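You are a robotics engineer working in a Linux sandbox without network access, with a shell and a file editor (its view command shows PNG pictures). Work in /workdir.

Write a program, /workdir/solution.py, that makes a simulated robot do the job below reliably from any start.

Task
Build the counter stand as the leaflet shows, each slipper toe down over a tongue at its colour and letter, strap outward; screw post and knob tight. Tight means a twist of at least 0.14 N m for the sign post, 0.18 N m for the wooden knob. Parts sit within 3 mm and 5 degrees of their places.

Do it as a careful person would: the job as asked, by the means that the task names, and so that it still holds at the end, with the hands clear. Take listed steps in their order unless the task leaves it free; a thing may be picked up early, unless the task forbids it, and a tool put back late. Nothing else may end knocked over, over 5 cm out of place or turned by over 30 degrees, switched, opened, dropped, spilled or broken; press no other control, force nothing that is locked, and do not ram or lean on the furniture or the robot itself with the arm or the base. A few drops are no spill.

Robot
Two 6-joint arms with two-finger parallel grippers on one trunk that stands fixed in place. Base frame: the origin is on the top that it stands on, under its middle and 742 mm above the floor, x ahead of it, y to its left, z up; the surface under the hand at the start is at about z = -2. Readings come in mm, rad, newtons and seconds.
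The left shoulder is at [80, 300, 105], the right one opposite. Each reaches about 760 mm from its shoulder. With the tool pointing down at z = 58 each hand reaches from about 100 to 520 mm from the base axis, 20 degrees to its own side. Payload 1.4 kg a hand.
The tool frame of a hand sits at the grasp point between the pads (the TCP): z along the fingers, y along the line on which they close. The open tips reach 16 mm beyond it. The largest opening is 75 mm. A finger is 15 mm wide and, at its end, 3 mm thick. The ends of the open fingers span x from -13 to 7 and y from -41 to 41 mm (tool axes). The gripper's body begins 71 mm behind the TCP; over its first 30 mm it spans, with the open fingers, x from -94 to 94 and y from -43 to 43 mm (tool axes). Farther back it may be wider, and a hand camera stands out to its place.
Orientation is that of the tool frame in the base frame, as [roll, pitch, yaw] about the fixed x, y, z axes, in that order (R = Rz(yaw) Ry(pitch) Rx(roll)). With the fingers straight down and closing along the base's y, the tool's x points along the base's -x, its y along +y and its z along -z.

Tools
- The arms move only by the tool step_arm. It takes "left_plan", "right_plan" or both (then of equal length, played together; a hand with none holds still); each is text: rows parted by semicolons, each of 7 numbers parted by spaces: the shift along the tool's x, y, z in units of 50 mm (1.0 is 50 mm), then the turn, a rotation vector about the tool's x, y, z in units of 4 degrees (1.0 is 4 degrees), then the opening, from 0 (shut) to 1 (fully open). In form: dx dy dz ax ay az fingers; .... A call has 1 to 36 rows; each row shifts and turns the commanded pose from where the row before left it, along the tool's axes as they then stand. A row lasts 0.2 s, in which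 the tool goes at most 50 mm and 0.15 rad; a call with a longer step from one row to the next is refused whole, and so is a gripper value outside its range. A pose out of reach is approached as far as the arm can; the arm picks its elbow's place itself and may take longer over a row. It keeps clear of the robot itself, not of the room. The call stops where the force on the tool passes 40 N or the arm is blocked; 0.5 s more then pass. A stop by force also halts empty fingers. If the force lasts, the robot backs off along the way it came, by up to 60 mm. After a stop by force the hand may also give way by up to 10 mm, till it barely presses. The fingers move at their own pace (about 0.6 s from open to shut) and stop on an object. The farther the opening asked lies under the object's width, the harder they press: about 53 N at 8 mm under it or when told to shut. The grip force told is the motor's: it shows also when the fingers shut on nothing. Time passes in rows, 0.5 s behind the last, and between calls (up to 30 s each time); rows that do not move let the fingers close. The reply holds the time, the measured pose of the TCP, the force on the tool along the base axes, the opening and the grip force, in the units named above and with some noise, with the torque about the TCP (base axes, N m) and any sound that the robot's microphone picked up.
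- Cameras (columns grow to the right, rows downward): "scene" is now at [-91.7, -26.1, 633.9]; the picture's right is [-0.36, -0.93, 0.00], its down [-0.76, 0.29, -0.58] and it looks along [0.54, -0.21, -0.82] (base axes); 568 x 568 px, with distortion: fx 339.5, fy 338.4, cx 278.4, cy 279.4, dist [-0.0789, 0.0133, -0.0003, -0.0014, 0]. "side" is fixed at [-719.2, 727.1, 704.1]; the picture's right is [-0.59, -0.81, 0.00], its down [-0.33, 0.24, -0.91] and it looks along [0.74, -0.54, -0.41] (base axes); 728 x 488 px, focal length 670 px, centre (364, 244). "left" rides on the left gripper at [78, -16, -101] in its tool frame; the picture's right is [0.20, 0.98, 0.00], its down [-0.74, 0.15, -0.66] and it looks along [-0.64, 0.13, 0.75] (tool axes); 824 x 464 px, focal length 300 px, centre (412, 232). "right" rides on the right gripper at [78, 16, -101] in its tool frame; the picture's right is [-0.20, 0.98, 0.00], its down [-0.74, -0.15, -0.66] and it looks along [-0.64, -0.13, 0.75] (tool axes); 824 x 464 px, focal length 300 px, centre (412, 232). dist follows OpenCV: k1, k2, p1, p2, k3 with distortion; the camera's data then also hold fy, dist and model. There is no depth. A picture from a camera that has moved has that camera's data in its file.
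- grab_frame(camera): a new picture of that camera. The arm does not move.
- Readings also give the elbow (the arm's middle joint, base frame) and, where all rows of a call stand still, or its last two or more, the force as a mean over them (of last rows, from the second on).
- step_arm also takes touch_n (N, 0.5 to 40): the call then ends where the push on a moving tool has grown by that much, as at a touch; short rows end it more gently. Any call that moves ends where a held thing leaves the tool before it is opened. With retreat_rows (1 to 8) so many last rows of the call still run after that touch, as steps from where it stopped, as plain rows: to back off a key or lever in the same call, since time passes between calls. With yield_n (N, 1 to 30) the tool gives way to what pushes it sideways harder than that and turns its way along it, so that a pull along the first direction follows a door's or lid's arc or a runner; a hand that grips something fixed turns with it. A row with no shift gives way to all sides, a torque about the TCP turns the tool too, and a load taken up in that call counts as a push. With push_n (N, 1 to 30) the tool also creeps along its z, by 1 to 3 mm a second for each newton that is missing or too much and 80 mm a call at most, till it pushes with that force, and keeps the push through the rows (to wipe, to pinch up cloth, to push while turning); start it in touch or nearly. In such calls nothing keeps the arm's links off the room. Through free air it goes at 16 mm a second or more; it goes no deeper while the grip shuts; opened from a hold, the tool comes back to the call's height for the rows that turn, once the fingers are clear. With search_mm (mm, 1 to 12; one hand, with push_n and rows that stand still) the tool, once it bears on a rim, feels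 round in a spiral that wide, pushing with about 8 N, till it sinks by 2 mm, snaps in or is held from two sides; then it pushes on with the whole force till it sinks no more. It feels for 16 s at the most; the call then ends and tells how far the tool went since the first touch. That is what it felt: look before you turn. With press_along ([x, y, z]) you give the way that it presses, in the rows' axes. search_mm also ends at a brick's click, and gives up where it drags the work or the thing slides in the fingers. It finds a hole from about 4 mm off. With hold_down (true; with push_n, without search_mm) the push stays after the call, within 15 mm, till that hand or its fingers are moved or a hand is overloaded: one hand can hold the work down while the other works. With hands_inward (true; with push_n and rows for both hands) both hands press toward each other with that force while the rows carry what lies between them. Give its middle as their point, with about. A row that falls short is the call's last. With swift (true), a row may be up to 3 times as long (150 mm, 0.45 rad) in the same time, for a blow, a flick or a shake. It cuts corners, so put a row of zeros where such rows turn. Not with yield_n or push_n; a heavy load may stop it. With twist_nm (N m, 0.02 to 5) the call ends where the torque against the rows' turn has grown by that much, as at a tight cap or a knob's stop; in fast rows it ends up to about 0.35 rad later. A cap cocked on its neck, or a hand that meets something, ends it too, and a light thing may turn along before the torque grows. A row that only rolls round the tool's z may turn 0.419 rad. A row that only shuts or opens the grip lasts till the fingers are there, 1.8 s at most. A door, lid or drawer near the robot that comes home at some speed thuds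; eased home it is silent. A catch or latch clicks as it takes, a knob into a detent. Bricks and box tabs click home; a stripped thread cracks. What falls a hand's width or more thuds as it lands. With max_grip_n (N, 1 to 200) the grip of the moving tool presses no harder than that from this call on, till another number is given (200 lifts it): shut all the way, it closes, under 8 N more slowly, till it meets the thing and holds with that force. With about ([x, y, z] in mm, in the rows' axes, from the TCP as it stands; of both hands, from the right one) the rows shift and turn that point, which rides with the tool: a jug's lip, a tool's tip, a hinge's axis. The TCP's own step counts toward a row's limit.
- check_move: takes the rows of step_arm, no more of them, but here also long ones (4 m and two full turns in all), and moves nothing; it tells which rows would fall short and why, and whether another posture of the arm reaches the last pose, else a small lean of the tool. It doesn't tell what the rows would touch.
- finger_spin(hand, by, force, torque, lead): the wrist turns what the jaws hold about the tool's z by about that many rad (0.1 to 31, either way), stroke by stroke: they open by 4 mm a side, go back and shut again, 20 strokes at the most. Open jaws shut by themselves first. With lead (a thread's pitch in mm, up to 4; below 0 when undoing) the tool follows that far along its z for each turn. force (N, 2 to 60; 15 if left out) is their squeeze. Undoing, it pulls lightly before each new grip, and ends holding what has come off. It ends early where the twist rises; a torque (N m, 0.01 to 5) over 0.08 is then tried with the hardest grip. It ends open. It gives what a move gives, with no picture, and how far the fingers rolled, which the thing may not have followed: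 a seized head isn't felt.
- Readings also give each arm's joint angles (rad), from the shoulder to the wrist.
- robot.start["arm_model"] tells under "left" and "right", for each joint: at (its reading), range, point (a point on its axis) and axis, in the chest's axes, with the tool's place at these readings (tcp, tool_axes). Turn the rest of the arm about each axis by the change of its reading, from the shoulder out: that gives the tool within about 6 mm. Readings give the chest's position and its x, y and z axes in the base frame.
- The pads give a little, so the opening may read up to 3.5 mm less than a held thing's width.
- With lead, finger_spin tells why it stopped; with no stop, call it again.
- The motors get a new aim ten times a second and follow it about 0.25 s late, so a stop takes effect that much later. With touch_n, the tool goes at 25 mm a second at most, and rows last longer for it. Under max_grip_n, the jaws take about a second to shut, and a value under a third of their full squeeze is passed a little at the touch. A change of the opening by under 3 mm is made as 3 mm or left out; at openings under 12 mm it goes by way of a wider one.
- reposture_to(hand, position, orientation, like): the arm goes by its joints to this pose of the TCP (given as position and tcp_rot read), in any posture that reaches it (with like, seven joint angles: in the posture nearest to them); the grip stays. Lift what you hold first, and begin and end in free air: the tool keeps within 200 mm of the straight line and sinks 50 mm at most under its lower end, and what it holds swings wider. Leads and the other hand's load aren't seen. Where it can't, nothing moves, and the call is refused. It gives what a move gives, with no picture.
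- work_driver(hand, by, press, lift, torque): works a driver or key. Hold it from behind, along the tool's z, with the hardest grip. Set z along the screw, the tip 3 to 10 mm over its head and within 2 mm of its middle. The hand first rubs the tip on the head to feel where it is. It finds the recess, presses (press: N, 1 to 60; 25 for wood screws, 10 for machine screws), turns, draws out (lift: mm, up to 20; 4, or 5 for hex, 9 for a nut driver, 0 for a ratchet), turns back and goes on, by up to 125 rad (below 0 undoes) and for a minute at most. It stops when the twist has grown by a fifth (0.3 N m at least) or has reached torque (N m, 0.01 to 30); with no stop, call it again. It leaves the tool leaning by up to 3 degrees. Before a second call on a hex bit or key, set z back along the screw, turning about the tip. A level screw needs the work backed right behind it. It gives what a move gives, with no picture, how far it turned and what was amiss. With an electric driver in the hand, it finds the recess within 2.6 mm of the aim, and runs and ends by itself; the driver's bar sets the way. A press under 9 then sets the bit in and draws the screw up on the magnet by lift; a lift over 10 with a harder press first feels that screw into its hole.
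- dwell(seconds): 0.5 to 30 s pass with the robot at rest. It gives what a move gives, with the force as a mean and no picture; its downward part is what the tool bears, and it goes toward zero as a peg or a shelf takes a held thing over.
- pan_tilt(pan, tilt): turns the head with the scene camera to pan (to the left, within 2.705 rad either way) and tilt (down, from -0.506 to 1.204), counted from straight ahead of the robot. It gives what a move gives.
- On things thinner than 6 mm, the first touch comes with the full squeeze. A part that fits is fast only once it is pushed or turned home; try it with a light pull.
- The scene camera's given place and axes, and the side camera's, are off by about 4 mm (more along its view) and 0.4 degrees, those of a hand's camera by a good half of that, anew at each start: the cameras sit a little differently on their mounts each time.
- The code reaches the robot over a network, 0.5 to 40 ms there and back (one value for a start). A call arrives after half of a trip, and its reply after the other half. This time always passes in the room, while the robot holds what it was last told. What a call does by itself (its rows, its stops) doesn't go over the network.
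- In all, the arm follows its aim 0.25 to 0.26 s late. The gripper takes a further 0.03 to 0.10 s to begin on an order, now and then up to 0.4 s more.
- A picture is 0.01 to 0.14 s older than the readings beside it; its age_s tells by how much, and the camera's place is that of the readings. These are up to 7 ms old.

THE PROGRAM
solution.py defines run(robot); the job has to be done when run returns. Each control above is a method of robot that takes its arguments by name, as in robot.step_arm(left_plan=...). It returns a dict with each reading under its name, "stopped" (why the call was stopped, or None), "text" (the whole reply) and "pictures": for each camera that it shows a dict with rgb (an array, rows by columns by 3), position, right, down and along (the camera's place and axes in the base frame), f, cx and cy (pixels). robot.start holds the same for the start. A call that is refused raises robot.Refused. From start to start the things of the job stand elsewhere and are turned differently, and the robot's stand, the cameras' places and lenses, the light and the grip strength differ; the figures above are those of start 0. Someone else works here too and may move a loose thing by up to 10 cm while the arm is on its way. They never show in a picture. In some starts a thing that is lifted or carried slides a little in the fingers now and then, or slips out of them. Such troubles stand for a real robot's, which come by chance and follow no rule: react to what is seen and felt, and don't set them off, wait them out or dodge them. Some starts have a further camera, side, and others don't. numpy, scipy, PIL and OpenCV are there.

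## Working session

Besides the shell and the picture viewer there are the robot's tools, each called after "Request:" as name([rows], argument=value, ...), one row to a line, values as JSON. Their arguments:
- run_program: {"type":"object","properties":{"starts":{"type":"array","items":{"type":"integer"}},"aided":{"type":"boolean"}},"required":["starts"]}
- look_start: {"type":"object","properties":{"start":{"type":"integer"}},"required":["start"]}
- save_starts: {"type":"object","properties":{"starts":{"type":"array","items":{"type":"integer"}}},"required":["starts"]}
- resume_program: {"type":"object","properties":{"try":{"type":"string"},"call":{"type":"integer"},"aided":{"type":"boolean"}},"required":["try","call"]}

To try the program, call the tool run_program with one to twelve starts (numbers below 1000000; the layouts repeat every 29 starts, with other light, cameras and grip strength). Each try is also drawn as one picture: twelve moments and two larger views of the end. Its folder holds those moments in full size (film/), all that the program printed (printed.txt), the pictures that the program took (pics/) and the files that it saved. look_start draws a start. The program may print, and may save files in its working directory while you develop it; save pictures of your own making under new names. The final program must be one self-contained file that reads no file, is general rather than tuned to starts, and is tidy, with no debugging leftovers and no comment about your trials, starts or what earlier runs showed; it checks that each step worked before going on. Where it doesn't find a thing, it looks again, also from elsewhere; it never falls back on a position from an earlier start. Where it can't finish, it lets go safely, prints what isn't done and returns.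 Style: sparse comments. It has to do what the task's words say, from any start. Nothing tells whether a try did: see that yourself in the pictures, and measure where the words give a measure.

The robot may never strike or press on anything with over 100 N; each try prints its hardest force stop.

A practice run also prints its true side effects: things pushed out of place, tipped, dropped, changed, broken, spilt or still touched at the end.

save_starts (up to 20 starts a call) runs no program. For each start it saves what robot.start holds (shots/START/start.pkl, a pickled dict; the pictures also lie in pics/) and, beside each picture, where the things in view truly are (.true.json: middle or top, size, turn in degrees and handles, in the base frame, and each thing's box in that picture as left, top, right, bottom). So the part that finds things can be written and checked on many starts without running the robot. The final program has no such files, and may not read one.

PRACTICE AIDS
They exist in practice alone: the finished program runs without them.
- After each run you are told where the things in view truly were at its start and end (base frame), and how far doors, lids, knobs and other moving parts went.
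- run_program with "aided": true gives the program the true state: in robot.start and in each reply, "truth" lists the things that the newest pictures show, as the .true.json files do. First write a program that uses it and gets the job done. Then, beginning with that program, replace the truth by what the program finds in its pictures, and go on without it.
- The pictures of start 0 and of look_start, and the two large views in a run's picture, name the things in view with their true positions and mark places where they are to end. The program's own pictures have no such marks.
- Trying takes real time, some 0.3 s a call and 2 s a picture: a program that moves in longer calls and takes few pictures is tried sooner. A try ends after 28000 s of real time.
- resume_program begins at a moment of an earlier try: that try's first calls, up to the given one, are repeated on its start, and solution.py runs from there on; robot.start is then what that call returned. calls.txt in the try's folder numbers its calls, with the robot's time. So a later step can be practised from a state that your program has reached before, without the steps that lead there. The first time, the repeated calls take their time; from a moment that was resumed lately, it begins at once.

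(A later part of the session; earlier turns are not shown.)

```bash
cd /workdir/dev; cat arm.py
```

```text
# The arms: self-calibration on the base's labels, motion with the joints' friction allowed for, and looking.

class Trouble(Exception):
    pass


class Blocked(Trouble):
    pass


def note(*what):  # DEV
    pass  # DEV


def gravity_torque(chain, q):
    Rs, ps = chain.frames(q)
    roots = [chain.foot] + ps[:5]
    masses = [(1, 1.47, [0, 0, -132]), (2, 0.98, [-125, 0, -6]), (3, 0.47, [-20, 0, 55]), (4, 0.4, [35, 0, 0]),
              (5, 0.7, [-86, 0, 41])]
    torque = np.zeros(np.shape(q))
    for k, mass, where in masses:
        p = ps[k] + Rs[k] @ np.array(where, float)
        for j in range(1, k + 1):
            d, a = p - roots[j], Rs[j][..., AXIS[j]]
            torque[..., j] += mass * 9.81e-3 * (d[..., 0] * a[..., 1] - d[..., 1] * a[..., 0])
    return torque


class Calibration:
    """Kalman filter over each arm's joint offsets, passing errors, camera mount, sag and stance, the base's pose, and
    the errors in the poses of the part in the hand and of one part at rest."""

    ARM = np.r_[0.015, 0.015, 0.02, 0.05, 0.04, 0.04, 8e-4, 1e-3, 1e-3, 1.2e-3, 1.5e-3, 1.5e-3, [0.1] * 3,
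                1.6, 1.6, 3, [0.003] * 3, 0, 4e-4, 8e-4, 1.5e-3, 0, 0, 2, 2, 1.5, 0.007, 0.016, 0]
    OFFSET, PASSING, SHIFT, MOUNT, SAG, STANCE = map(slice, (0, 6, 12, 15, 21, 27), (6, 12, 15, 21, 27, 33))
    BASE, HELD, RESTING = slice(66, 70), slice(70, 76), slice(76, 82)

    def __init__(self):
        self.x, self.spread = np.zeros(82), np.r_[self.ARM, self.ARM, np.zeros(16)]
        self.P = np.diag(self.spread ** 2)

    def part(self, arm, which, x=None):
        return (self.x if x is None else x)[arm.slot:][which]

    def base(self, x=None):
        x = (self.x if x is None else x)[self.BASE]
        return pose(rz(x[3]), x[:3])

    def reset(self, slot, cover, value=0):
        self.P[slot], self.P[:, slot] = 0, 0
        self.x[slot], self.P[slot, slot] = value, cover

    def set_base(self, T, spread):
        self.reset(self.BASE, np.diag(np.square(spread)), [*T[:3, 3], heading(T[:3, 0])])

    def moved(self, arm, amount):
        i, keep = arm.slot + np.r_[self.PASSING, self.SHIFT], np.exp(-amount / 0.5 - np.repeat([0.1, 0], [6, 3]))
        self.x[i] *= keep
        self.P[i] *= keep[:, None]
        self.P[:, i] *= keep
        self.P[i, i] += (1 - keep ** 2) * self.spread[i] ** 2

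    def shake_base(self, far):
        self.P[self.BASE, self.BASE] += np.diag([far, far, 0, far / 130]) ** 2

    def distrust(self, arm):
        i = arm.slot + np.r_[self.SHIFT]
        self.spread[i] = 2.0
        self.P[i, i] += 25

    def slopes(self, predict, x):
        guess = inv(predict(x))
        return np.array([untwist(guess @ predict(x + d)) for d in np.eye(len(x)) * 1e-5]).T / 1e-5

    def doubt(self, predict):
        J = self.slopes(predict, self.x)
        return J @ self.P @ J.T

    def update(self, predict, seen, fit, floor=0.0, gate=np.inf):
        noise = np.linalg.inv(fit.info + np.diag([1e-3] * 3 + [3.0] * 3))
        x, further, noise = self.x, noise @ fit.pull, noise + floor
        for _ in range(2):
            J = self.slopes(predict, x)
            miss = untwist(inv(predict(x)) @ seen) + further + J @ (x - self.x)
            S = np.linalg.inv(J @ self.P @ J.T + noise)
            K = self.P @ J.T @ S
            x = self.x + K @ miss
        self.surprise = miss @ S @ miss
        if self.surprise > gate:
            return False
        A = np.eye(len(x)) - K @ J
        self.x, self.P = x, A @ self.P @ A.T + K @ noise @ K.T
        return True


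class Drive:
    """Learns how far each joint stays off its aim: friction, which grows with the load, and a bias."""

    def __init__(self):
        self.x = np.array([[3.6, 4, 0.5, 7, 7.5, 6.8], [0, 1.05, 1.65, 2, 4, 0], [0] * 6, [0] * 6]).T * 1e-3
        spread = np.array([[1, 1.5, 1, 2, 1.5, 1.5], [0, 0.2, 0.3, 1, 2, 0], [0, 0.5, 0.9, 2, 2, 0], [1, 1.5, 1.5, 2, 1, 1]])
        self.P = np.array([np.diag(np.square(s * 1e-3)) for s in spread.T])

    def lag(self, load):
        return self.x[:, 0] + self.x[:, 1] * np.abs(load)

    def bias(self, load):
        return self.x[:, 2] * load + self.x[:, 3]

    def learn(self, way, load, off):
        for j in np.flatnonzero(way):
            h, P = np.array([-way[j], -way[j] * abs(load[j]), load[j], 1]), self.P[j]
            P[3, 3] += 0.0004 ** 2
            gain = P @ h / (h @ P @ h + 0.003 ** 2)
            self.x[j] += gain * np.clip(off[j] - h @ self.x[j], -0.01, 0.01)
            P -= np.outer(gain, h @ P)


class Arm:
    SAG = np.array([0, 0.6, 0.5, 5.7, 3.0, 0]) * 1e-3
    PLAY = np.array([2.5, 0.6, 0.4, 0.4, 0.8, 0.6]) * 1e-3
    STIFFNESS = np.array([80, 80, 80, 10, 10, 10]) * 1e3

    def __init__(self, rig, name):
        self.rig, self.name, self.chain, self.motors = rig, name, Chain(name), Chain(name)
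        self.slot, self.drive = 0 if name == "left" else len(Calibration.ARM), Drive()
        self.slack, self.held, self.cast, self.opening, self.barred = np.zeros(6), None, None, 75.0, []
        self.read(rig.robot.start)
        self.aim, self.last = self.reading.copy(), self.reading.copy()
        self.blank = View(rig.robot.start["pictures"][name])
        self.told_mount = inv(self.motors.fk(self.reading)) @ self.blank.told
        self.set_limits()

    def read(self, reply):
        T = pose(Rot.from_euler("xyz", reply[self.name + "_tcp_rot"]).as_matrix(), reply[self.name + "_position"])
        s = self.motors.side
        q = (np.delete(reply[self.name + "_joint angles"], 2) - [0, 0, 0, 0, np.pi / 2, 0]) * [s, 1, 1, 1, -s, s]
        F, w = self.motors.fk(q), np.array([0.01, 0.01, 0.01, 1.5, 1.5, 1.5])
        J, miss = self.motors.jac(q) * w[:, None], np.r_[T[:3, 3] - F[:3, 3], rotvec(T[:3, :3] @ F[:3, :3].T)] * w
        self.reading = q + np.linalg.solve(J.T @ J + np.eye(6), J.T @ miss)
        self.load = gravity_torque(self.motors, self.reading)
        self.gap, self.squeeze = reply[self.name + "_finger_gap"], reply[self.name + "_finger_force"]
        self.force, self.torque = (np.array(reply[self.name + k]) for k in ("_contact_force", "_torque"))

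    def set_limits(self):
        offset = self.rig.cal.part(self, Calibration.OFFSET)
        self.chain.lo = self.motors.lo + np.maximum(offset, -0.02) + [0.02, 0.02, 0.2, 0.02, 0.02, 0.02]
        self.chain.hi = self.motors.hi + np.minimum(offset, 0.02) - 0.02

    def error(self, q, x=None, load=None):
        cal = self.rig.cal
        offset, passing, sag = (cal.part(self, which, x) for which in (cal.OFFSET, cal.PASSING, cal.SAG))
        load = gravity_torque(self.motors, q) if load is None else load
        return offset + passing + (self.SAG + sag) * load + np.tanh(load / 0.05) * [0, 0, 0, 0, 0.0015, 0]

    def mount(self, x=None):
        return self.told_mount @ twist(self.rig.cal.part(self, Calibration.MOUNT, x))

    def stance(self, x=None):
        cal = self.rig.cal
        return shifted(twist(cal.part(self, cal.STANCE, x)), self.chain.foot + cal.part(self, cal.SHIFT, x))

    @property
    def q(self):
        return self.reading + self.slack + self.error(self.reading, None, self.load)

    def tool(self, x=None):
        T = self.motors.fk(self.reading + self.slack + self.error(self.reading, x, self.load))
        return self.stance(x) @ shifted(T, -self.chain.foot)

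    T = property(tool)

    def camera(self, x=None):
        return self.tool(x) @ self.mount(x)

    @property
    def other(self):
        return self.rig.arms[self.name == "left"]

    def body(self):
        hand = hand_balls(self.gap)
        return np.vstack([hand, self.held.balls(self.held.grip)]) if self.held else hand

    def balls(self, q=None):
        P, r = arm_balls(self.chain, self.q if q is None else q, self.body())
        return P.reshape(-1, 3), np.resize(wary(r), P.size // 3)

    def space(self, hand=None, ignore=(), alone=False):
        solids = [s for name, group in self.rig.solids().items() if name not in ignore for s in group]
        solids.append(drum(pose(p=self.other.chain.foot), 60, -20, 170))
        return Space(self.chain, self.body() if hand is None else hand, solids, None if alone else self.other.balls(),
                     self.rig.floor, self.barred)

    def rows(self, aims):
        Ts = self.motors.fk(np.vstack([self.aim, aims]))
        rows = [np.r_[untwist(inv(a) @ b) / [50, 50, 50, 4 * DEG, 4 * DEG, 4 * DEG], self.opening / 75]
                for a, b in zip(Ts, Ts[1:])]
        return {self.name + "_plan": ";".join(" ".join("%.6f" % v for v in row) for row in rows)}

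    def allowed(self, qs):
        """Ask the robot about these postures; one that it finds too near its body is shunned from then on."""
        qs = qs[::-1][::len(qs) // 36 + 1][::-1]
        rows = self.rows(np.clip(self.aims_for(qs), self.motors.lo, self.motors.hi))
        short = re.search(r"row (\d+): ([^;]*); short by", self.rig.robot.check_move(**rows)["text"])
        if short and "body" in short[2]:
            self.barred.append(qs[int(short[1]) - 1])
        return not short

    def send(self, aims, rest=1, **options):
        """Play motor aims as rows; tells why the arm stopped, if it did."""
        aims = np.clip(np.reshape(aims, (-1, 6)), self.motors.lo, self.motors.hi)
        steps = [self.aim]
        for aim in aims:
            steps += self.split(steps[-1], aim)
        steps = steps[1:] + steps[-1:] * rest
        for i in range(0, len(steps), 36):
            part = np.array(steps[i:i + 36])
            reply = self.rig.call("step_arm", **self.rows(part), **options)
            stop = reply["stopped"] or ("out of reach" if "out of reach" in reply["text"] else None)
            self.aim = part[-1]
            if "commanded pose is now the measured" in reply["text"]:
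                self.aim = self.reading.copy()
            elif stop:
                self.anchor()
            self.track(part[:0] if stop else part)
            if stop:
                note(self.name, stop)
                if self.held and "left the tool" in stop:
                    self.lose()
                return stop
        return None

    def let_go(self):
        thing, self.held = self.held, None
        thing.T, thing.hand = thing.place, None
        thing.squash(np.eye(4), 1)
        return thing

    def lose(self):
        thing = self.let_go()
        thing.lost = True
        raise Trouble("the %s slipped out of the fingers" % thing.name)

    def split(self, a, b):
        far, turn = apart(*self.motors.fk(np.array([a, b])))
        return [b] if far < 49 and turn < 0.147 else self.split(a, (a + b) / 2) + self.split((a + b) / 2, b)

    def anchor(self):
        """Command the pose where the arm stands, since rows count from the commanded pose."""
        self.aim = np.clip(self.reading, self.motors.lo, self.motors.hi)
        T = self.motors.fk(self.aim)
        try:
            self.rig.call("reposture_to", hand=self.name, position=T[:3, 3].tolist(),
                          orientation=Rot.from_matrix(T[:3, :3]).as_euler("xyz").tolist(),
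                          like=list(self.rig.reply[self.name + "_joint angles"]))
        except self.rig.robot.Refused as refusal:
            note("anchor refused", refusal)

    def yields(self, q, force, point):
        """How far the joints give under a force at a point of the tool."""
        return self.motors.jac(q).T @ np.r_[force, cross(self.motors.fk(q)[:3, :3] @ point, force)] / self.STIFFNESS

    def droop(self, q):
        return self.yields(q, -self.held.weight * UP, at(self.held.grip, self.held.middle)) if self.held else np.zeros(6)

    def track(self, aims):
        amount, lag, bias = 0, 1.4 * self.drive.lag(self.load), self.drive.bias(self.load) + self.droop(self.reading)
        self.way = np.zeros(6)
        for aim in [*aims, None]:
            now = self.reading
            if aim is not None:
                aim = aim + bias
                now = np.clip(self.last, aim - lag, aim + lag)
                self.way = np.sign(aim - now) * (np.abs(aim - now) > 0.9 * lag)
            self.slack = np.clip(self.slack - (now - self.last), -self.PLAY, self.PLAY)
            amount += np.linalg.norm(now - self.last)
            self.last = now
        self.rig.cal.moved(self, amount)
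        self.chain.stance = self.stance()

    def learn(self):
        """After a free move; a great miss means that the robot cut the rows short."""
        off, lag = self.reading - self.aim - self.droop(self.reading), 1.5 * self.drive.lag(self.load) + 0.003
        excess = off - np.clip(off, self.drive.bias(self.load) - lag, self.drive.bias(self.load) + lag)
        far, turn = apart(*self.motors.fk(np.array([self.reading, self.reading - excess])))
        if far > 4 or turn > 0.02:
            note("DESYNC", self.name, off * 1000, far, turn)
            self.anchor()
        elif np.abs(excess).max() < 0.008:
            self.drive.learn(self.way, self.load, off)

    def aims_for(self, qs):
        """Motor aims that lead each joint by its friction, so that the links pass through qs."""
        qs = np.array(qs)
        before, loads = np.vstack([self.q, qs[:-1]]), gravity_torque(self.motors, qs)
        lags, biases = self.drive.lag(loads), self.drive.bias(loads) + [self.droop(q) for q in qs]
        lead, slack, aims = np.clip((self.aim + biases[0] - self.reading) / lags[0], -1, 1), self.slack, []
        for q, step, lag in zip(qs - self.error(qs, None, loads) - biases, qs - before, lags):
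            share = np.clip(np.abs(step) / 0.0015, 0, 1)
            lead = lead + share * (np.sign(step) - lead)
            slack = slack + share * (-np.sign(step) * self.PLAY - slack)
            aims.append(q - slack + lead * lag)
        return np.array(aims)

    def follow(self, way, onward=()):
        qs, pace = [], 34 if self.held else 44
        for a, b in zip(way, way[1:]):
            Ts = self.chain.fk(np.linspace(a, b, 7))
            length = 6 * max(max(d, t * 320) for d, t in map(apart, Ts, Ts[1:]))
            qs += [a + (b - a) * s for s in eased(max(length, travel(a, b) / 2), pace)]
        if not self.allowed(qs + list(onward)):
            return False
        if self.send(self.aims_for(qs)):
            raise Trouble("the %s arm was stopped on its way" % self.name)
        self.learn()
        return True

    def goto(self, q, onward=()):
        space = self.space()
        for margin, rounds in ((24, 100), (14, 200), (7, 400)):
            way = space.path(self.q, q, margin, rounds)
            if way and self.follow(way, onward):
                return
        raise Blocked("no clear way for the %s arm" % self.name)

    def through(self, Ts, forces=(), point=(0, 0, 0), trim=0, **options):
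        """Pass through the poses, bearing with the forces at a point of the tool."""
        qs, room = self.chain.ik(np.array(Ts))
        if room.min() < -0.03:
            raise Trouble("out of the %s arm's reach" % self.name)
        aims = self.aims_for(qs) + trim
        for aim, q, force in zip(aims, qs, forces):
            aim += self.yields(q, force, point)
        if "twist_nm" in options:
            # The twist is felt about the first row's axis, so that row carries no lead for friction.
            aims[0] = self.aim + (qs[1] - qs[0]) * 0.012 / apart(Ts[0], Ts[1])[1]
        return self.send(aims, **options)

    def line(self, T, pace=15.0):
        return self.trace([T], pace)

    def trace(self, Ts, pace, forces=None, point=(0, 0, 0), trim=0):
        Ts, forces = [self.T, *Ts], np.vstack([0 * UP, np.zeros((len(Ts), 3)) if forces is None else forces])
        ramps = np.linalg.norm(np.diff(forces, axis=0) * [4, 4, 1], axis=1)
        marks = np.cumsum([0] + [max(far, turn * 200, ramp, 1e-3) for (far, turn), ramp in zip(map(apart, Ts, Ts[1:]), ramps)])
        where = np.interp(eased(marks[-1], pace) * marks[-1], marks, np.arange(len(Ts))) - 1e-9
        forces = np.array([np.interp(where, np.arange(len(Ts)), f) for f in forces.T]).T
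        return self.through([blend(Ts[int(s)], Ts[int(s) + 1], s % 1) for s in where], forces, point, trim)

    def settle(self, T, within, point, tries):
        """Come down to T again and again, allowing for the miss of the time before; gives that allowance."""
        goal, start = self.chain.ik(np.array([T, shifted(T, 4 * UP)]))[0]
        way, load = np.where(goal > start, 1, -1), gravity_torque(self.motors, goal)
        lag = self.drive.lag(load)
        lead = plain = way * (lag + self.PLAY) - self.error(goal) - self.drive.bias(load) - self.droop(goal)
        for k in range(tries):
            wound = start + lead - way * (2.8 * lag + 2 * self.PLAY)
            first = start + lead - way * 0.5 * lag
            self.send([wound, wound, *(first + (goal + lead - first) * s for s in (0, 0.4, 0.7, 0.9, 1))])
            miss = at(self.T, point) - at(T, point)
            note("   settle", way, (goal - self.q) * 1000, (self.aim - self.reading) * 1000, miss)
            if np.linalg.norm(miss * [1, 1, 0.5]) < within:
                break
            lead = lead + (goal - self.q) * (1 if k == 0 else 0.6)
        return lead - plain

    def jaws(self, gap, rest=2, **options):
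        self.opening = float(np.clip(gap, 0, 75))
        return self.send([], rest, **options)

    def grip(self, force, rows=3):
        """Soft things give as the fingers meet them, which may end the call early."""
        return self.jaws(0, rows, max_grip_n=force) and self.jaws(0, rows, max_grip_n=force)

    def look(self):
        pic = self.rig.robot.grab_frame(camera=self.name)["pictures"][self.name]
        view = View(pic, self.cast)
        for hull in hand_hulls(self.chain.side, self.gap):
            view.hide(at(inv(self.mount()), hull))
        view.T, view.arm = self.camera(), self
        view.balls = arm_balls(self.other.chain, self.other.q, hand_balls(self.other.gap))
        self.rig.record(view, pic, self)  # DEV
        return view

    def fit_mount(self):
        view = self.look()
        view.hidden[:], view.T = False, np.eye(4)
        fit = Fit(finger_outline(self.chain.side, self.gap), view, inv(self.mount()), variance([3, 3, 3, 0.3, 0.3, 0.3]), 16)
        note(self.name, "mount", fit.share, fit.x)
        return fit.share > 0.6 and self.rig.cal.update(lambda x: inv(self.mount(x)), fit.T, fit)

    def viewpoints(self, points, near, far, low=40, high=90, toward=None, count=6000):
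        """Postures from which all the points show in the hand's picture."""
        rng, middle = self.rig.rng, np.mean(points, 0)
        turn = rng.uniform(-np.pi, np.pi, count) if toward is None else toward[0] + toward[1] * rng.uniform(-1, 1, count)
        R = spin(2, turn) @ spin(1, (90 + rng.uniform(low, high, count)) * DEG) @ spin(2, rng.uniform(-np.pi, np.pi, count))
        C = np.tile(np.eye(4), (count, 1, 1))
        C[:, :3, 3] = middle - R[:, :, 2] * rng.uniform(near, far, (count, 1))
        C[:, :3, :3] = R @ spin(1, rng.uniform(-0.5, 0.5, count)) @ spin(0, rng.uniform(-0.5, -0.1, count))
        q, room = self.chain.ik(C @ inv(self.mount()))
        q, C = q[room > 0.05], C[room > 0.05]
        ok = self.frames(points, C)
        return q[ok], C[ok]

    def frames(self, points, C=None):
        C = self.camera() if C is None else C
        self.blank.hidden[:] = False
        for hull in hand_hulls(self.chain.side, self.gap):
            self.blank.hide(at(inv(self.mount()), hull), 8)
        P = (points - C[..., None, :3, 3]) @ C[..., :3, :3]
        return (self.blank.shows(self.blank.pixels(P), 12) & (P[..., 2] > 50)).all(-1)

    def take_best(self, q, cost, margin):
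        space, order = self.space(), np.argsort(cost)[:2000]
        for i in range(0, len(order), 40):
            some = q[order[i:i + 40]]
            for goal in some[space.clearance(some) > margin][:1]:
                way = space.path(self.q, goal, min(margin, 22), 80)
                if way and self.follow(way):
                    return True
        return False

    def fold(self):
        lifted, folded = self.q, self.parked()
        lifted[1], folded[0] = -0.1, lifted[0]
        self.follow([self.q, lifted, folded, self.parked()])

    def park(self, postures=()):
        """Fold up and outward, leaning farther out where the other arm would come near in these postures."""
        q, space = self.parked() + np.outer([0, 0.4, 0.75], [0, 1, -1, 0, 0, 0]), self.space()
        space.other = self.other.balls(np.vstack([self.other.q, np.reshape(postures, (-1, 6))]))
        q = q[np.argmax(space.clearance(q, 30))]
        if travel(self.q, q) > 30:
            self.goto(q)

    def parked(self):
        return np.array([-self.chain.side * 1.2, -0.5, 1.5, 1.2, 0, 0])


def eased(length, pace, ramp=2):
    """Shares of a way, in steps of at most pace, with a gentle start and end."""
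    for n in range(1, 400):
        k = np.arange(n)
        speed = np.minimum(np.minimum((k + 1) / ramp, ((n - k) / 4) ** 1.4), 1)
        if speed.sum() * pace >= length:
            break
    return np.cumsum(speed) / speed.sum()


class Rig:
    def __init__(self, robot):
        self.robot, self.cal, self.rng = robot, Calibration(), np.random.default_rng(1)
        self.arms = [Arm(self, "left"), Arm(self, "right")]
        self.reply, self.free_slots, self.resting, self.head = robot.start, list(range(6)), None, np.eye(4)
        self.table, self.backdrops = None, []
        self.cal.set_base(pose(p=[2000, 0, BASE_H]), [1] * 4)
        tongues = [Tongue("tongue %d" % (k + 1)) for k in range(6)]
        slippers = [Slipper("%s slipper %d" % (colour, k % 2 + 1), colour) for k, (colour, _) in enumerate(PLACES)]
        self.things = {t.name: t for t in [Rack(tongues), *tongues, *slippers, Sign(), Post(), Knob(), Leaflet()]}
        self.fixed = {"mast": [drum(pose(), 62, -20, 130), drum(pose(p=[-45, 0, 0]), 65, 130, 800)],
                      "plates": [box(pose(p=[61, y, 0]), [43, 80, 18]) for y in (-265, 265)],
                      "feet": [box(pose(p=[65, y, 0]), [33, 100, 55]) for y in (-300, 300)]}

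    @property
    def floor(self):
        return self.cal.base()[2, 3] - BASE_H

    def record(self, *a):  # DEV
        pass  # DEV

    def call(self, name, **arguments):
        self.reply = getattr(self.robot, name)(**arguments)
        for arm in self.arms:
            arm.read(self.reply)
        return self.reply

    def solids(self):
        out = dict(self.fixed, base=[drum(self.cal.base(), BASE_R, -BASE_H, 0)])
        out.update({name: t.solids(t.T) for name, t in self.things.items() if t.T is not None and not t.hand})
        return out

    def visible(self, eye, P, balls, names, colour=None):
        """Which points are neither behind something else nor in front of something of the same colour."""
        D = P - eye
        ok = np.ones(len(P), bool)
        groups = [(t.name, t.colour, t.solids(t.place)) for t in self.things.values() if t.T is not None and not t.lost]
        for owner, shade, solids in groups + [("base", None, [drum(self.cal.base(), BASE_R, -BASE_H, 0)])]:
            alike = colour is not None and (shade == colour or {shade, colour} == {"wood", "orange"})
            for solid in solids * (owner not in names):
                ok &= ray_entry(solid, eye, D, 1.0 if shade else -1.0) > (9 if alike else 1)
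        C, r = balls[0] - eye, balls[1] + 1
        t = np.clip(D @ C.T / (D * D).sum(1)[:, None], 0, 1)
        return ok & ((C * C).sum(1) - 2 * t * (D @ C.T) + t * t * (D * D).sum(1)[:, None] > r * r).all(1)

    def screened(self, outline, T, view, names, colour):
        def seen(eye):
            groups = outline(eye)
            ok = self.visible(view.T[:3, 3], at(T, np.vstack([g[1] for g in groups])), view.balls, names, colour)
            parts = np.split(ok, np.cumsum([len(g[1]) for g in groups]))
            return [(g[0], *(a[k] for a in g[1:])) for g, k in zip(groups, parts) if k.any()]
        return seen

    def fit(self, thing, view, guess, prior, reach=6):
        names = [t.name for t in (thing, *thing.seats)]
        return Fit(self.screened(thing.outline, guess, view, names, thing.colour), view, guess, prior, reach)

    def loosen(self, thing, spread, pivot=np.eye(4)):
        """Take the thing's pose as unsure: about the TCP if it is held, else about pivot."""
        if thing.hand:
            self.cal.reset(self.cal.HELD, variance(spread, inv(thing.grip)))
        else:
            self.cal.reset(self.cal.RESTING, variance(spread, pivot))
            self.resting = thing

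    def update(self, view, place, fit, floor=0.0, gate=60):
        cal, before = self.cal, inv(self.cal.base())
        ok = cal.update(lambda x: inv(view.arm.camera(x)) @ place(x), inv(view.T) @ fit.T, fit, floor, gate)
        for arm in self.arms:
            arm.chain.stance = arm.stance()
            if arm.held:
                arm.held.grip = arm.held.grip @ twist(cal.x[cal.HELD])
        for thing in self.things.values():
            if thing.mounted:
                thing.T = cal.base() @ before @ thing.T
        if self.resting:
            self.resting.T = self.resting.T @ twist(cal.x[cal.RESTING])
        cal.x[cal.HELD] = cal.x[cal.RESTING] = 0
        return ok

    def sight(self, thing, view, share=0.5):
        """Correct the poses of a loosened thing and of the arms by a picture from a hand that has not moved since."""
        cal, arm = self.cal, view.arm

        def place(x):
            if thing.hand:
                return thing.hand.tool(x) @ thing.grip @ twist(x[cal.HELD])
            return (cal.base(x) @ inv(cal.base()) @ thing.T if thing.mounted else thing.T) @ twist(x[cal.RESTING])

        view.T = arm.camera()
        prior = cal.doubt(lambda x: inv(arm.camera(x)) @ place(x)) + thing.vagueness
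        floor = thing.vagueness + (variance([1, 0, 1, 0, 3, 0], inv(thing.grip)) if thing.soft and arm is thing.hand else 0)
        trials = [view.project(at(thing.place @ twist(d), thing.cloud[:, :3])) for d in (0 * prior[0], *np.linalg.cholesky(prior).T)]
        reach = 2 + 2 * np.sqrt(np.square(trials[1:] - trials[0]).sum((0, 2)))[view.shows(trials[0])].max(initial=2)
        fit = self.fit(thing, view, thing.place, 2 * prior, min(reach, 16))
        fit.ok = fit.met > 12 and fit.share > share and self.update(view, place, fit, floor)
        note("  sight", thing.name, arm.name, fit.ok, fit.shown, fit.share, round(reach), fit.x * [1, 1, 1, 57, 57, 57, 1], cal.surprise)
        return fit

    def sight_base(self, view, rough=False):
        guess, view.T = self.cal.base(), view.arm.camera()
        if rough:
            if self.free_slots:
                planes, turns = [shifted(guess, z * UP) for z in range(-30, 31, 15)], np.array([-5, 0, 5]) * DEG
                guess = max((seek_base(view, T, 110, turns) for T in planes), key=lambda found: found[0])[1]
            outline = self.screened(base_outline([]), self.cal.base(), view, ["base"], None)
            fits = [Fit(outline, view, guess, variance([20, 20, 20, 5, 5, 5]), reach) for reach in (12, 24)]
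            guess = max(fits, key=lambda fit: fit.met).T
        prior = variance([5, 5, 5, 1, 1, 1] if rough else [2, 2, 2, 0.3, 0.3, 0.3])
        fit = Fit(self.screened(base_outline(self.free_slots), self.cal.base(), view, ["base"], None), view, guess, prior, 4)
        floor = variance([0.08] * 3 + [0.03] * 3)
        ok = fit.met > 25 and fit.share > 0.6 and self.update(view, self.cal.base, fit, floor, 45)
        if not ok and fit.shown > 60 and not rough:
            return self.sight_base(view, True)
        for far in (1, 30):
            if not ok and fit.met > 60 and fit.share > (0.68 if far == 1 else 0.8):
                self.cal.distrust(view.arm)
                self.cal.shake_base(far)
                ok = self.update(view, self.cal.base, fit, floor, 45)
        note("  base", view.arm.name, ok, round(fit.met), fit.share, fit.x * [1, 1, 1, 57, 57, 57, 1], getattr(self.cal, "surprise", 0))
        return ok

    def observe(self, arms, *things):
        """Look through the hands' cameras; tells for each thing whether it showed about where it was expected."""
        views = [arm.look() for arm in arms]
        for view in views:
            self.sight_base(view)
        return [any([self.sight(thing, view).ok for view in views]) for thing in things]

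    def calibrate(self, arm, count=6):
        points, used = at(self.cal.base(), ring(70, 0, 6)[0]), []
        for _ in range(count + 4):
            q, C = arm.viewpoints(points, 190, 420, 25, 90, count=20000)
            away = C[:, :3, 3] - self.cal.base()[:3, 3]
            cost = np.linalg.norm(away, axis=1) + 0.5 * np.hypot(away[:, 0], away[:, 1]) + 0.1 * travel(q, arm.q)
            if used:
                cost -= 130 * np.min([np.linalg.norm((q - u) * [1, 1.5, 1.5, 1, 1, 0.7], axis=1) for u in used], 0)
            if arm.take_best(q, cost, 45 if len(used) < 2 else 30) and self.sight_base(arm.look(), True):
                used.append(arm.q)
            if len(used) == count:
                break
        arm.set_limits()
        if len(used) < 3:
            raise Trouble("the %s hand's camera does not find the base" % arm.name)
```

```bash
cd /workdir/dev; cat plan.py; cat devtools.py ttrue.py t15.py tjog.py
```

```text
# Collision model and path search. The arm is a set of balls; things are boxes and upright drums.

def balls(a, b, r, n, r2=None):
    return np.column_stack([np.linspace(a, b, n), np.linspace(r, r if r2 is None else r2, n)])


def box(T, half):
    return T, np.array(half, float), False


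def drum(T, radius, z0, z1):
    return T @ pose(p=[0, 0, (z0 + z1) / 2]), np.array([radius, radius, (z1 - z0) / 2]), True


def solid_distance(solid, P):
    T, half, round_ = solid
    d = np.abs((P - T[:3, 3]) @ T[:3, :3])
    if round_:
        d = np.stack([np.hypot(d[..., 0], d[..., 1]) - half[0], d[..., 2] - half[2]], -1)
    else:
        d = d - half
    out = np.maximum(d, 0)
    return np.sqrt((out * out).sum(-1)) + np.minimum(d.max(-1), 0)


def ball_gaps(P, r, Q, s):
    return np.sqrt(np.maximum((P * P).sum(-1)[..., None] - 2 * P @ Q.T + (Q * Q).sum(-1), 0)) - r[:, None] - s


def ray_entry(solid, eye, D, grow):
    """Share of each ray eye + t D at which it enters the solid, or infinity."""
    T, half, round_ = solid
    o, d, half = (eye - T[:3, 3]) @ T[:3, :3], D @ T[:3, :3] + 1e-9, half + grow
    ends = np.sort([(-half - o) / d, (half - o) / d], 0)
    first, last = ends[0].max(1), ends[1].min(1)
    if round_:
        a, b = (d[:, :2] ** 2).sum(1), d[:, :2] @ o[:2]
        root = np.sqrt(np.maximum(b * b - a * (o[:2] @ o[:2] - half[0] ** 2), 0))
        first, last = np.maximum(first, (-b - root) / a), np.minimum(last, (root - b) / a)
    return np.where((first < last) & (last > 0), first, np.inf)


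ARM_BALLS = {
    1: balls([0, 0, -220], [0, 0, 0], 45, 6, 55),
    2: np.vstack([balls([-200, 0, 0], [-170, 0, 0], 50, 2), balls([-130, 0, 0], [0, 0, 0], 38, 5, 42)]),
    3: np.array([[-35, 0, 35, 34], [0, 0, 65, 42], [0, 0, 0, 38]], float),
}


PALM_BALLS = np.vstack([balls([-44, 0, -140], [-44, 0, -108], 36, 2), balls([-24, -30, -84], [-24, 30, -84], 20, 3),
                        balls([-64, -30, -84], [-64, 30, -84], 20, 3), balls([0, 0, -112], [55, 0, -104], 12, 4, 20),
                        [[82, -12, -105, 24], [82, 12, -105, 24]]])
FINGER_BALLS = np.vstack([balls([4, 1.5, 12], [2, 3, -10], 4.5, 4, 6), balls([-7, 1.5, 10], [-21, 3, -11], 4.5, 4, 6),
                          balls([-1, 5, -22], [-5, 10, -58], 9, 3, 15), balls([-25, 5, -22], [-58, 10, -66], 9, 4, 17),
                          [[-25, 10, -52, 14]]])


def hand_balls(gap, trim=0.0):
    finger = FINGER_BALLS + [0, gap / 2, 0, -trim]
    return np.vstack([PALM_BALLS, finger, finger * [1, -1, 1, 1]])


def arm_balls(chain, q, hand):
    Rs, ps = chain.frames(q)
    parts = [(Rs[j], ps[j], b) for j, b in ARM_BALLS.items()] + [(Rs[5] @ TOOL0, ps[5], hand)]
    P = np.concatenate([b[:, :3] @ np.swapaxes(R, -1, -2) + p[..., None, :] for R, p, b in parts], -2)
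    return P, np.concatenate([b[:, 3] for _, _, b in parts])


def wary(r):
    """The radii of an arm's balls toward the other arm, from whose wrist the robot keeps well away."""
    return r + 20 * (np.arange(len(r)) == 14)


class Space:
    """What one arm, with what it holds, has to keep clear of."""
    rng = np.random.default_rng(0)

    def __init__(self, chain, hand, solids, other, floor, barred):
        self.chain, self.hand, self.solids, self.other, self.floor, self.barred = chain, hand, solids, other, floor, barred
        self.column = drum(pose(p=chain.foot), 70, -20, 150)
        self.middles = np.array([s[0][:3, 3] for s in solids])
        self.sizes = np.array([[np.linalg.norm(s[1])] for s in solids])

    def gaps(self, q, cap=60.0):
        """For each posture, each ball's distance to the nearest thing, followed by its height over the table."""
        P, r = arm_balls(self.chain, np.atleast_2d(q), self.hand)
        d = np.full(P.shape[:2], float(cap))
        flat, radii, best = P.reshape(-1, 3), np.tile(r, len(P)), d.reshape(-1)
        lo, hi = (flat - radii[:, None]).min(0) - cap, (flat + radii[:, None]).max(0) + cap
        for k in np.flatnonzero(((self.middles + self.sizes > lo) & (self.middles - self.sizes < hi)).all(1)):
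            off = flat - self.middles[k]
            near = np.flatnonzero(np.einsum("ij,ij->i", off, off) < (self.sizes[k] + radii + cap) ** 2)
            if len(near):
                best[near] = np.minimum(best[near], solid_distance(self.solids[k], flat[near]) - radii[near])
        n = len(self.hand)
        own = (np.linalg.norm(P[:, -n:, None] - P[:, None, :5], axis=-1) - r[:5]).min(2)
        d[:, -n:] = np.minimum(d[:, -n:], np.minimum(own, solid_distance(self.column, P[:, -n:])) - r[-n:])
        if self.other is not None:
            d = np.minimum(d, ball_gaps(P, wary(r), *self.other).min(2) - 6)
        for posture in self.barred:
            d[:, 0] = np.minimum(d[:, 0], travel(q, posture) ** 2 / 150)
        return np.hstack([d, P[..., 2] - self.floor - r])

    def clearance(self, q, cap=60.0):
        return self.gaps(q, cap).min(1)

    def free(self, a, b, margin, ends):
        q = np.linspace(a, b, int(travel(a, b) / 9) + 2)
        need = np.repeat([margin, 2.5 * margin], len(ends[0][1]) // 2)
        for end, has in ends:
            need = np.minimum(need, has - 1 + 0.12 * travel(q, end)[:, None])
        return all((self.gaps(q[k::4], margin + 1) >= need[k::4]).all() for k in range(min(4, len(q))))

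    def path(self, a, b, margin, rounds=500):
        ends = [(q, self.gaps(q)[0]) for q in (a, b)]
        if self.free(a, b, margin, ends):
            return [a, b]
        trees = [([a], [-1]), ([b], [-1])]
        lo = np.maximum(np.minimum(a, b) - [0.7, 0.9, 0.9, 1.0, 0.7, 0.7], self.chain.lo + 0.03)
        hi = np.minimum(np.maximum(a, b) + [0.7, 0.3, 0.7, 0.7, 0.7, 0.7], self.chain.hi - 0.03)

        def grow(tree, goal, steps):
            nodes, parents = tree
            k = int(np.argmin(travel(np.array(nodes), goal)))
            for _ in range(steps):
                far = travel(nodes[k], goal)
                q = nodes[k] + (goal - nodes[k]) * min(1, 90 / max(far, 1e-6))
                if self.chain.ik(self.chain.fk(q))[1] < 0 or not self.free(nodes[k], q, margin, ends):
                    break
                nodes.append(q)
                parents.append(k)
                k = len(nodes) - 1
                if far <= 90:
                    return k, True
            return k, False

        def branch(tree, k):
            return [] if k < 0 else branch(tree, tree[1][k]) + [tree[0][k]]

        for i in range(rounds):
            one, two = trees[i % 2], trees[1 - i % 2]
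            k, _ = grow(one, self.rng.uniform(lo, hi), 3)
            m, met = grow(two, one[0][k], 40)
            if met:
                way = branch(one, k) + branch(two, m)[::-1]
                return self.shorten(way[::-1] if i % 2 else way, margin, ends)
        return None

    def shorten(self, way, margin, ends):
        out, i = [way[0]], 0
        while i < len(way) - 1:
            i = next((j for j in range(len(way) - 1, i + 1, -1) if self.free(way[i], way[j], margin, ends)), i + 1)
            out.append(way[i])
        return out


def travel(a, b):
    return np.linalg.norm((a - b) * [480, 450, 380, 240, 180, 110], axis=-1)

# ---- development only ----
import pickle, os, time, traceback
_LOG = open('log.txt', 'w'); _RIG = []
def _f(x):
    if isinstance(x, np.ndarray): return '[' + ' '.join(('%.1f' if np.abs(x).max() > 1.01 else '%.2f') % v for v in x.ravel()) + ']'
    if isinstance(x, (float, np.floating)): return '%.2f' % x
    return str(x)
def note(*a):
    if a[0] == 'TROUBLE' and _RIG: checkpoint(_RIG[0])
    _LOG.write('%6.1f ' % (_RIG[0].reply['time_s'] if _RIG else 0) + ' '.join(map(_f, a)) + '\n'); _LOG.flush()
    if a[0] in ('seat', 'swung', 'thread', 'stroke', 'sign down', 'SCREW', 'sign off') and JOG and _RIG[0].robot.truth: jog(_RIG[0])
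JOG = False
def jog(rig):
    rig.robot.grab_frame(camera='scene'); Y = ['.'] * 6
    if tget('base'): rig.B0 = shifted(tpose(tget('base')[0]), [0, 0, 8])
    for t in tget('slipper'):
        p = at(inv(rig.B0), t['centre']); k = round(heading(p) / DEG / 60) % 6
        Y[k] = '%d' % round((rz(-k * 60 * DEG) @ p)[1] * (1 if k % 2 else -1))
    note('JOG', *Y, rig.B0[:2, 3], round(heading(rig.B0[:3, 0]) / DEG))
class _Count:
    def __init__(s, r): s._r = r; s.n = 0; s.truth = r.start.get('truth'); s.start = r.start; s.Refused = r.Refused
    def __getattr__(s, k):
        f = getattr(s._r, k)
        def g(**a):
            s.n += 1
            r = f(**a)
            if r.get('truth'): s.truth = r['truth']
            for key in r:
                if key not in s.start and not any(w in key for w in ('mean force', 'joints allow', 'taken', 'truth', 'in reach')): note('   reply:', key, r[key])
            return r
        return g
_init = Rig.__init__
def _init2(self, robot, pics=None):
    robot = _Count(robot)
    if pics: robot.start = dict(robot.start, pictures={k: dict(p, rgb=np.full(p['rgb'], 99, np.uint8)) for k, p in pics.items()})
    _init(self, robot); _RIG[:] = [self]; os.makedirs('views', exist_ok=True); self.tag = ''
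Rig.__init__ = _init2
def _record(self, view, pic, arm):
    n = view.n = self.robot.n
    p = dict(pic); p['rgb'] = cv2.imencode('.jpg', p['rgb'], [cv2.IMWRITE_JPEG_QUALITY, 98, cv2.IMWRITE_JPEG_SAMPLING_FACTOR, cv2.IMWRITE_JPEG_SAMPLING_FACTOR_444])[1]
    pickle.dump(dict(pic=p, T=view.T, cam=arm.name if arm else 'scene', base=self.cal.base(), tag=self.tag, truth=self.robot.truth, cast=arm.cast if arm else None,
        arms={a.name: dict(T=a.T, q=a.q, mount=a.mount(), gap=a.gap) for a in self.arms},
        things={k: dict(T=t.T, grip=t.grip, hand=t.hand.name if t.hand else None, foot=getattr(t, 'foot', None)) for k, t in self.things.items()}), open('views/%04d.pkl' % n, 'wb'))
    note('  pic', n, arm.name if arm else 'scene', self.tag)
Rig.record = _record
def tget(n): return [t for t in _RIG[0].robot.truth if n in t['name']]
def tpose(t): return pose(rz(t['yaw'] * DEG), t['centre'])
def safe(f):
    def g(robot):
        try: f(robot)
        except BaseException:
            t = traceback.format_exc(); note(t); print('CRASH', t[-400:])
    return g
_send = Arm.send; _SENDS = open('sends.pkl', 'wb')
def _send2(self, aims, rest=1, **o):
    a0, r0 = self.aim.copy(), self.reading.copy()
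    r = _send(self, aims, rest, **o)
    pickle.dump(dict(arm=self.name, n=self.rig.robot.n, a0=a0, r0=r0, aims=np.array(aims), aim=self.aim, reading=self.reading, F=self.force, M=self.torque, o=o, stop=r, text=self.rig.reply['text'], gap=self.gap), _SENDS); _SENDS.flush()
    return r
Arm.send = _send2

def _state(o, skip): return {k: v for k, v in vars(o).items() if k not in skip}
def checkpoint(rig, label=''):
    d = dict(cal=vars(rig.cal), rig=_state(rig, ('robot', 'cal', 'arms', 'things', 'reply', 'resting', 'views')),
             arms=[dict(_state(a, ('rig', 'chain', 'motors', 'drive', 'blank', 'held')), drive=vars(a.drive)) for a in rig.arms],
             things={k: dict(_state(t, ('outline', 'hand', 'hands', 'grasps', 'widths', 'costs', 'pieces', 'points', 'bulk', 'cloud', 'kinds', 'misses')), kind=type(t).__name__, seats={o.name: T for o, T in t.seats.items()}, hand=t.hand and t.hand.name) for k, t in rig.things.items()})
    pickle.dump(d, open('cp%d.pkl' % rig.robot.n, 'wb')); note('CHECKPOINT', rig.robot.n, label)
def restore(robot):
    import base64, zlib
    d = pickle.loads(zlib.decompress(base64.b64decode(_CP))); rig = Rig(robot, d['pics']); rig.robot.n = d['n']; rig.robot.truth = rig.robot.truth or []
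    vars(rig.cal).update(d['cal']); vars(rig).update(d['rig'])
    for a, s in zip(rig.arms, d['arms']): vars(a.drive).update(s.pop('drive')); vars(a).update(s); a.set_limits(); a.chain.stance = a.stance(); note('restored', a.name, (a.reading - (a.read(robot.start) or a.reading)) * 1000)
    for k, s in d['things'].items():
        kind, hand = s.pop('kind'), s.pop('hand')
        t = rig.things[k]; seats = s.pop('seats'); s.pop('misses', 0)
        vars(t).update(s)
        if kind == 'Slipper': t.wear(t.foot)
        if kind == 'Rack': t.fill({rig.things[n]: T for n, T in seats.items()})
        if hand: t.hand = rig.arms[hand == 'right']; t.hand.held = t
    return rig
def lie(job, k, T):
    s = 1 if PLACES[k][1] == 'R' else -1
    D = inv(job.hanging(k, 0) @ pose(p=[0, -82, -20.7])) @ T
    c, toe, r = at(D, [0, 0, 24]) - [0, 0, 24], at(D, [0, 82, 10]) - [0, 82, 10], rotvec(D[:3, :3]) / DEG
    return 'mid %.1f %.1f toe %.1f %.1f up %.1f lean %.1f %.1f yaw %.1f' % (c[0] * s, c[2], toe[0] * s, toe[2], -toe[1], r[2] * s, -r[0], r[1] * s)
def truek(job, k):
    rig = job.rig
    if not rig.robot.truth: return ''
    if tget('base'): rig.B0 = shifted(tpose(tget('base')[0]), [0, 0, 8])
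    out = []
    for t in (tget('slipper') + tget('tongue')) * hasattr(rig, 'B0'):
        p = rz(-k * 60 * DEG) @ at(inv(rig.B0), t['centre'])
        if np.hypot(p[0] - 85, p[1]) < 30: out.append('%.1f %.1f t%d' % (p[1] * (1 if k % 2 else -1), p[0] - (85.3 if 'slipper' in t['name'] else 82), t['tilt']))
    return ' | '.join(out)
def true(rig, key=''):
    robot = rig.robot
    if not robot.start.get('truth') and not robot.truth: return
    B = rig.cal.base(); rig.call('pan_tilt', pan=heading(B[:3, 3]), tilt=.8); robot.grab_frame(camera='scene')
    if tget('base'): rig.B0 = shifted(tpose(tget('base')[0]), [0, 0, 8])
    for t in tget(key) if hasattr(rig, 'B0') else []:
        p = at(inv(rig.B0), t['centre'])
        if np.hypot(*p[:2]) < 130:
            k = round(heading(p) / DEG / 60) % 6; p = rz(-k * 60 * DEG) @ p if np.hypot(*p[:2]) > 30 else p
            note('TRUE', t['name'], k, p, 'yaw', (t['yaw'] - heading(rig.B0[:3, 0]) / DEG + 15) % 30 - 15, 'tilt', t['tilt'])
def run(robot):
    rig = restore(robot) if '_CP' in globals() else Rig(robot)
    job = Job(rig); done = getattr(rig, 'done', 0); th = rig.things
    job.tongues, job.slippers = ({k: th[n] for k, n in d.items()} for d in getattr(rig, 'jobstate', ({}, {})))
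    for i, (name, step, a) in enumerate(job.steps()):
        if i < done: continue
        rig.tag, rig.done, rig.jobstate = name, i, [{k: t.name for k, t in d.items()} for d in (job.tongues, job.slippers)]
        checkpoint(rig, '%s cpu %d' % (name, time.process_time()))
        reason = job.attempt(step, a)
        if i > 5 and i != 7: true(rig, name.split()[1] if i > 13 or i == 6 else name.split()[3])
        if reason: print('STOP', name, reason); break
    job.clear_hands(); note('END'); true(rig)
JOG = True
```

```bash
cd /workdir/dev; cat lg.sh; awk '$1>=2055 && $1<=2075' ../runs/043_start107/log.txt | cut -c1-200; echo; grep -n "lean?" ../runs/043_start107/log.txt | cut -c1-200 | head -14; echo; sh lg.sh 043_start102 320 360 | cut -c1-220; grep -E "lean\?|NUDGE|RETAKE|setting the" ../runs/043_start102/log.txt | grep -v pic| cut -c1-200
```

```text
# sh lg.sh RUN [t0 t1]
for r in /workdir/runs/$1; do echo $r; awk -v a=${2:-0} -v b=${3:-99999} '$1+0>=a && $1+0<=b' $r/log.txt | grep -v " pic \| base \| sight \| settle \|restored\|reply: stopped\| watch \| seek \| lean \| foot \| mount \| leaflet \| bring " | sed "s,; the commanded pose is now the measured one,,; s,(.* hand): ,," | cut -c1-150 | grep -v "^   *File\|^      "; done
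2055.1 closed 53.70 54.00 7.10 [3.7 -1.7 -1.7] [0.79 0.40 -0.31 -0.32 -0.04 -0.07]
2055.1   pic 1123 left setting the slippers straight
2055.1   pic 1124 right setting the slippers straight
2055.1   base left True 37 1.00 [0.40 0.58 0.20 -0.01 -0.05 0.01 -0.03] 0.31
2055.1   base right False 6 0.99 [0.03 0.19 0.45 0.01 0.01 -0.00 0.02] 0.31
2055.1   sight teal slipper 2 left True 84 0.95 26 [0.92 0.81 0.00 -0.16 -0.75 -0.26 0.11] 0.57
2055.1   sight teal slipper 2 right True 78 0.91 9 [-0.1 -1.5 -0.5 0.6 -0.5 0.4 0.1] 3.72
2061.1 lowered 54.00 53.70 mid -3.3 8.2 toe -2.0 2.1 up -0.5 lean -0.9 4.3 yaw -0.0
2064.5   pic 1128 left setting the slippers straight
2064.5   pic 1129 right setting the slippers straight
2064.5   base left False 17 1.00 [0.8 1.5 -0.3 -0.0 0.0 0.0 -0.1] 3.72
2064.5   base right False 5 1.00 [0.01 0.09 0.23 0.01 0.01 -0.00 0.01] 3.72
2064.5   sight teal slipper 2 left True 115 0.82 34 [-0.8 1.0 1.7 -1.7 -1.5 0.0 -0.0] 0.88
2064.5   sight teal slipper 2 right True 81 0.91 8 [-2.3 0.1 -0.5 -0.3 0.3 -0.2 0.0] 2.71
2064.5 MOUNTED teal slipper 2 [-2.4 0.4 1.5 -2.0 -0.9 -0.1]
2064.5 REST 2 mid -3.7 9.6 toe -2.3 0.8 up 0.0 lean -0.8 6.2 yaw -0.9  true -2.0 10.0 t96 | 0.7 3.4 t3
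2070.7 CHECKPOINT 1131 
2070.7 TROUBLE no clear way for the right arm

1397:1984.7 lean? 0 135.37 0.83 mid 8.9 9.5 toe -2.1 -1.1 up 0.2 lean 8.1 7.5 yaw -1.1  true 9.4 8.9 t98 | 1.7 2.8 t3
1400:1990.7 lean? 1 77.21 0.54 mid -1.9 9.5 toe 1.6 -1.2 up -3.0 lean -2.1 7.6 yaw -1.7  true -0.5 10.2 t98 | 0.1 2.9 t3
1404:1993.7 lean? 1 148.62 0.86 mid -0.6 9.9 toe 1.0 -1.5 up 2.2 lean -0.7 8.1 yaw -1.8  true -0.5 10.2 t98 | 0.1 2.9 t3
1407:2002.1 lean? 2 131.13 0.92 mid 12.7 9.8 toe -4.8 -0.8 up 0.3 lean 13.9 6.9 yaw -5.8  true 13.3 9.3 t95 | 4.8 3.4 t5
1410:2008.0 lean? 3 137.52 0.92 mid 9.0 10.2 toe -0.8 -1.2 up 0.7 lean 7.2 8.0 yaw -0.7  true 8.3 9.1 t98 | 0.2 2.2 t3
1413:2018.3 lean? 4 129.19 0.88 mid -8.9 9.4 toe 5.2 0.3 up 0.1 lean -10.4 6.2 yaw 1.9  true -6.6 8.6 t97 | 0.7 2.2 t3
1416:2023.0 lean? 5 116.62 0.76 mid 12.3 9.0 toe -4.2 -0.9 up -0.7 lean 13.7 6.2 yaw -8.3  true 11.7 8.3 t95 | 2.7 2.2 t5
1448:2079.5 lean? 0 96.20 0.80 mid 7.5 9.3 toe -2.6 -2.0 up -1.2 lean 7.4 8.0 yaw -1.0  true 8.2 9.6 t98 | 0.7 2.5 t3
1451:2086.5 lean? 1 120.48 0.76 mid 1.4 8.9 toe 1.8 -1.8 up -1.0 lean -0.1 7.6 yaw -0.5  true -0.5 10.2 t98 | 0.1 2.9 t3
1454:2090.0 lean? 2 165.97 0.91 mid -3.7 9.8 toe -2.9 1.2 up -0.2 lean -0.4 6.1 yaw -0.5  true -2.0 10.0 t96 | 0.7 3.4 t3
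1458:2094.5 lean? 3 157.24 0.94 mid 9.8 10.2 toe -0.9 -1.0 up 0.5 lean 7.7 8.0 yaw -0.6  true 8.3 9.1 t98 | 0.5 3.2 t4
1461:2096.3 lean? 4 107.07 0.81 mid -10.4 7.9 toe 6.0 -1.5 up -1.6 lean -12.0 6.6 yaw 1.1  true -6.6 8.6 t97 | 0.7 2.2 t3
1464:2098.8 lean? 5 114.84 0.78 mid 11.9 6.7 toe -4.2 -2.4 up -0.8 lean 12.9 5.9 yaw -6.5  true 11.9 7.3 t94 | 2.7 2.2 t5
1472:2136.8 lean? 0 135.83 0.88 mid 7.1 9.2 toe -2.1 -1.9 up 0.8 lean 7.0 7.8 yaw -2.1  true 7.2 9.3 t98 | 0.7 2.5 t3

/workdir/runs/043_start102
 324.7 closed 3.00 4 53.30 [-0.50 0.61 -0.99] [-0.4 0.1 -1.0 -0.1 -0.3 0.1]
 333.1    reply: right hand out of reach, approached as far as the arm can row 24 (row 24: the arm would meet the other arm; short by 3.0 mm and 0.0 r
 339.6 right out of reach
 339.6 CHECKPOINT 198 
 339.6 TROUBLE the right arm was stopped on its way
 346.0 feel 1 2
 359.6 slot 0 [-0.7 0.3 -13.1]
1859.0 CHECKPOINT 1017 setting the slippers straight cpu 106
1864.7 lean? 0 151.88 0.93 mid 10.1 10.3 toe -2.5 -0.3 up 0.7 lean 9.4 7.4 yaw -2.0  true 10.4 8.9 t97 | 1.5 3.0 t4
1870.6 lean? 1 153.03 0.92 mid -0.3 10.5 toe 0.7 -0.7 up 0.5 lean -0.7 7.9 yaw -0.1  true 0.6 8.9 t98 | 0.2 1.9 t3
1879.7 lean? 2 153.78 0.90 mid -3.6 10.1 toe 1.4 -1.4 up -1.8 lean -3.4 8.2 yaw -0.6  true -2.7 8.8 t98 | -1.3 2.2 t3
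1890.1 lean? 3 138.46 0.80 mid -9.2 9.1 toe 2.6 -1.2 up -1.0 lean -8.6 7.2 yaw 0.6  true -7.3 9.8 t98 | 0.5 3.0 t3
1892.6 lean? 4 147.02 0.89 mid 13.4 7.8 toe -5.0 -2.2 up -1.7 lean 14.9 6.3 yaw -7.7  true 11.1 8.9 t95 | 2.3 3.4 t5
1895.5 lean? 5 104.02 0.85 mid 1.2 8.9 toe 2.4 -0.9 up -0.6 lean -1.4 7.0 yaw 2.3  true 0.9 10.1 t98 | 0.9 3.1 t3
1900.1 RETAKE left 54.00 11.47
1915.6 NUDGE 3 right 4.10 [0.12 0.95 -0.28] [-0.3 -8.9 -1.1]
1940.2 lean? 0 136.33 0.92 mid -1.2 10.6 toe 0.7 2.2 up 0.3 lean -1.1 6.0 yaw -0.9  true -0.7 9.7 t96 | -0.5 3.0 t3
1952.7 lean? 1 155.04 0.93 mid -0.7 10.1 toe 0.3 -0.9 up 0.2 lean -0.6 7.8 yaw -0.4  true 0.6 8.9 t98 | 0.2 1.9 t3
1960.5 lean? 2 104.05 0.81 mid -7.0 18.3 toe -3.0 7.7 up 1.2 lean -3.0 7.5 yaw 0.5  true -3.6 9.3 t98 | -1.3 2.2 t3
1966.0 lean? 3 140.42 0.85 mid -2.3 7.7 toe 3.8 -2.8 up -1.1 lean -4.4 7.4 yaw 0.2  true -0.3 9.7 t98 | 2.5 3.0 t4
1971.9 lean? 4 138.25 0.84 mid 13.9 7.9 toe -5.0 -1.9 up -2.2 lean 15.4 6.1 yaw -7.9  true 11.1 8.9 t95 | 2.3 3.4 t5
1974.7 lean? 5 125.37 0.91 mid 0.4 10.6 toe 2.5 -0.8 up 1.5 lean -1.6 8.1 yaw 0.4  true 0.9 10.1 t98 | 0.9 3.1 t3
```

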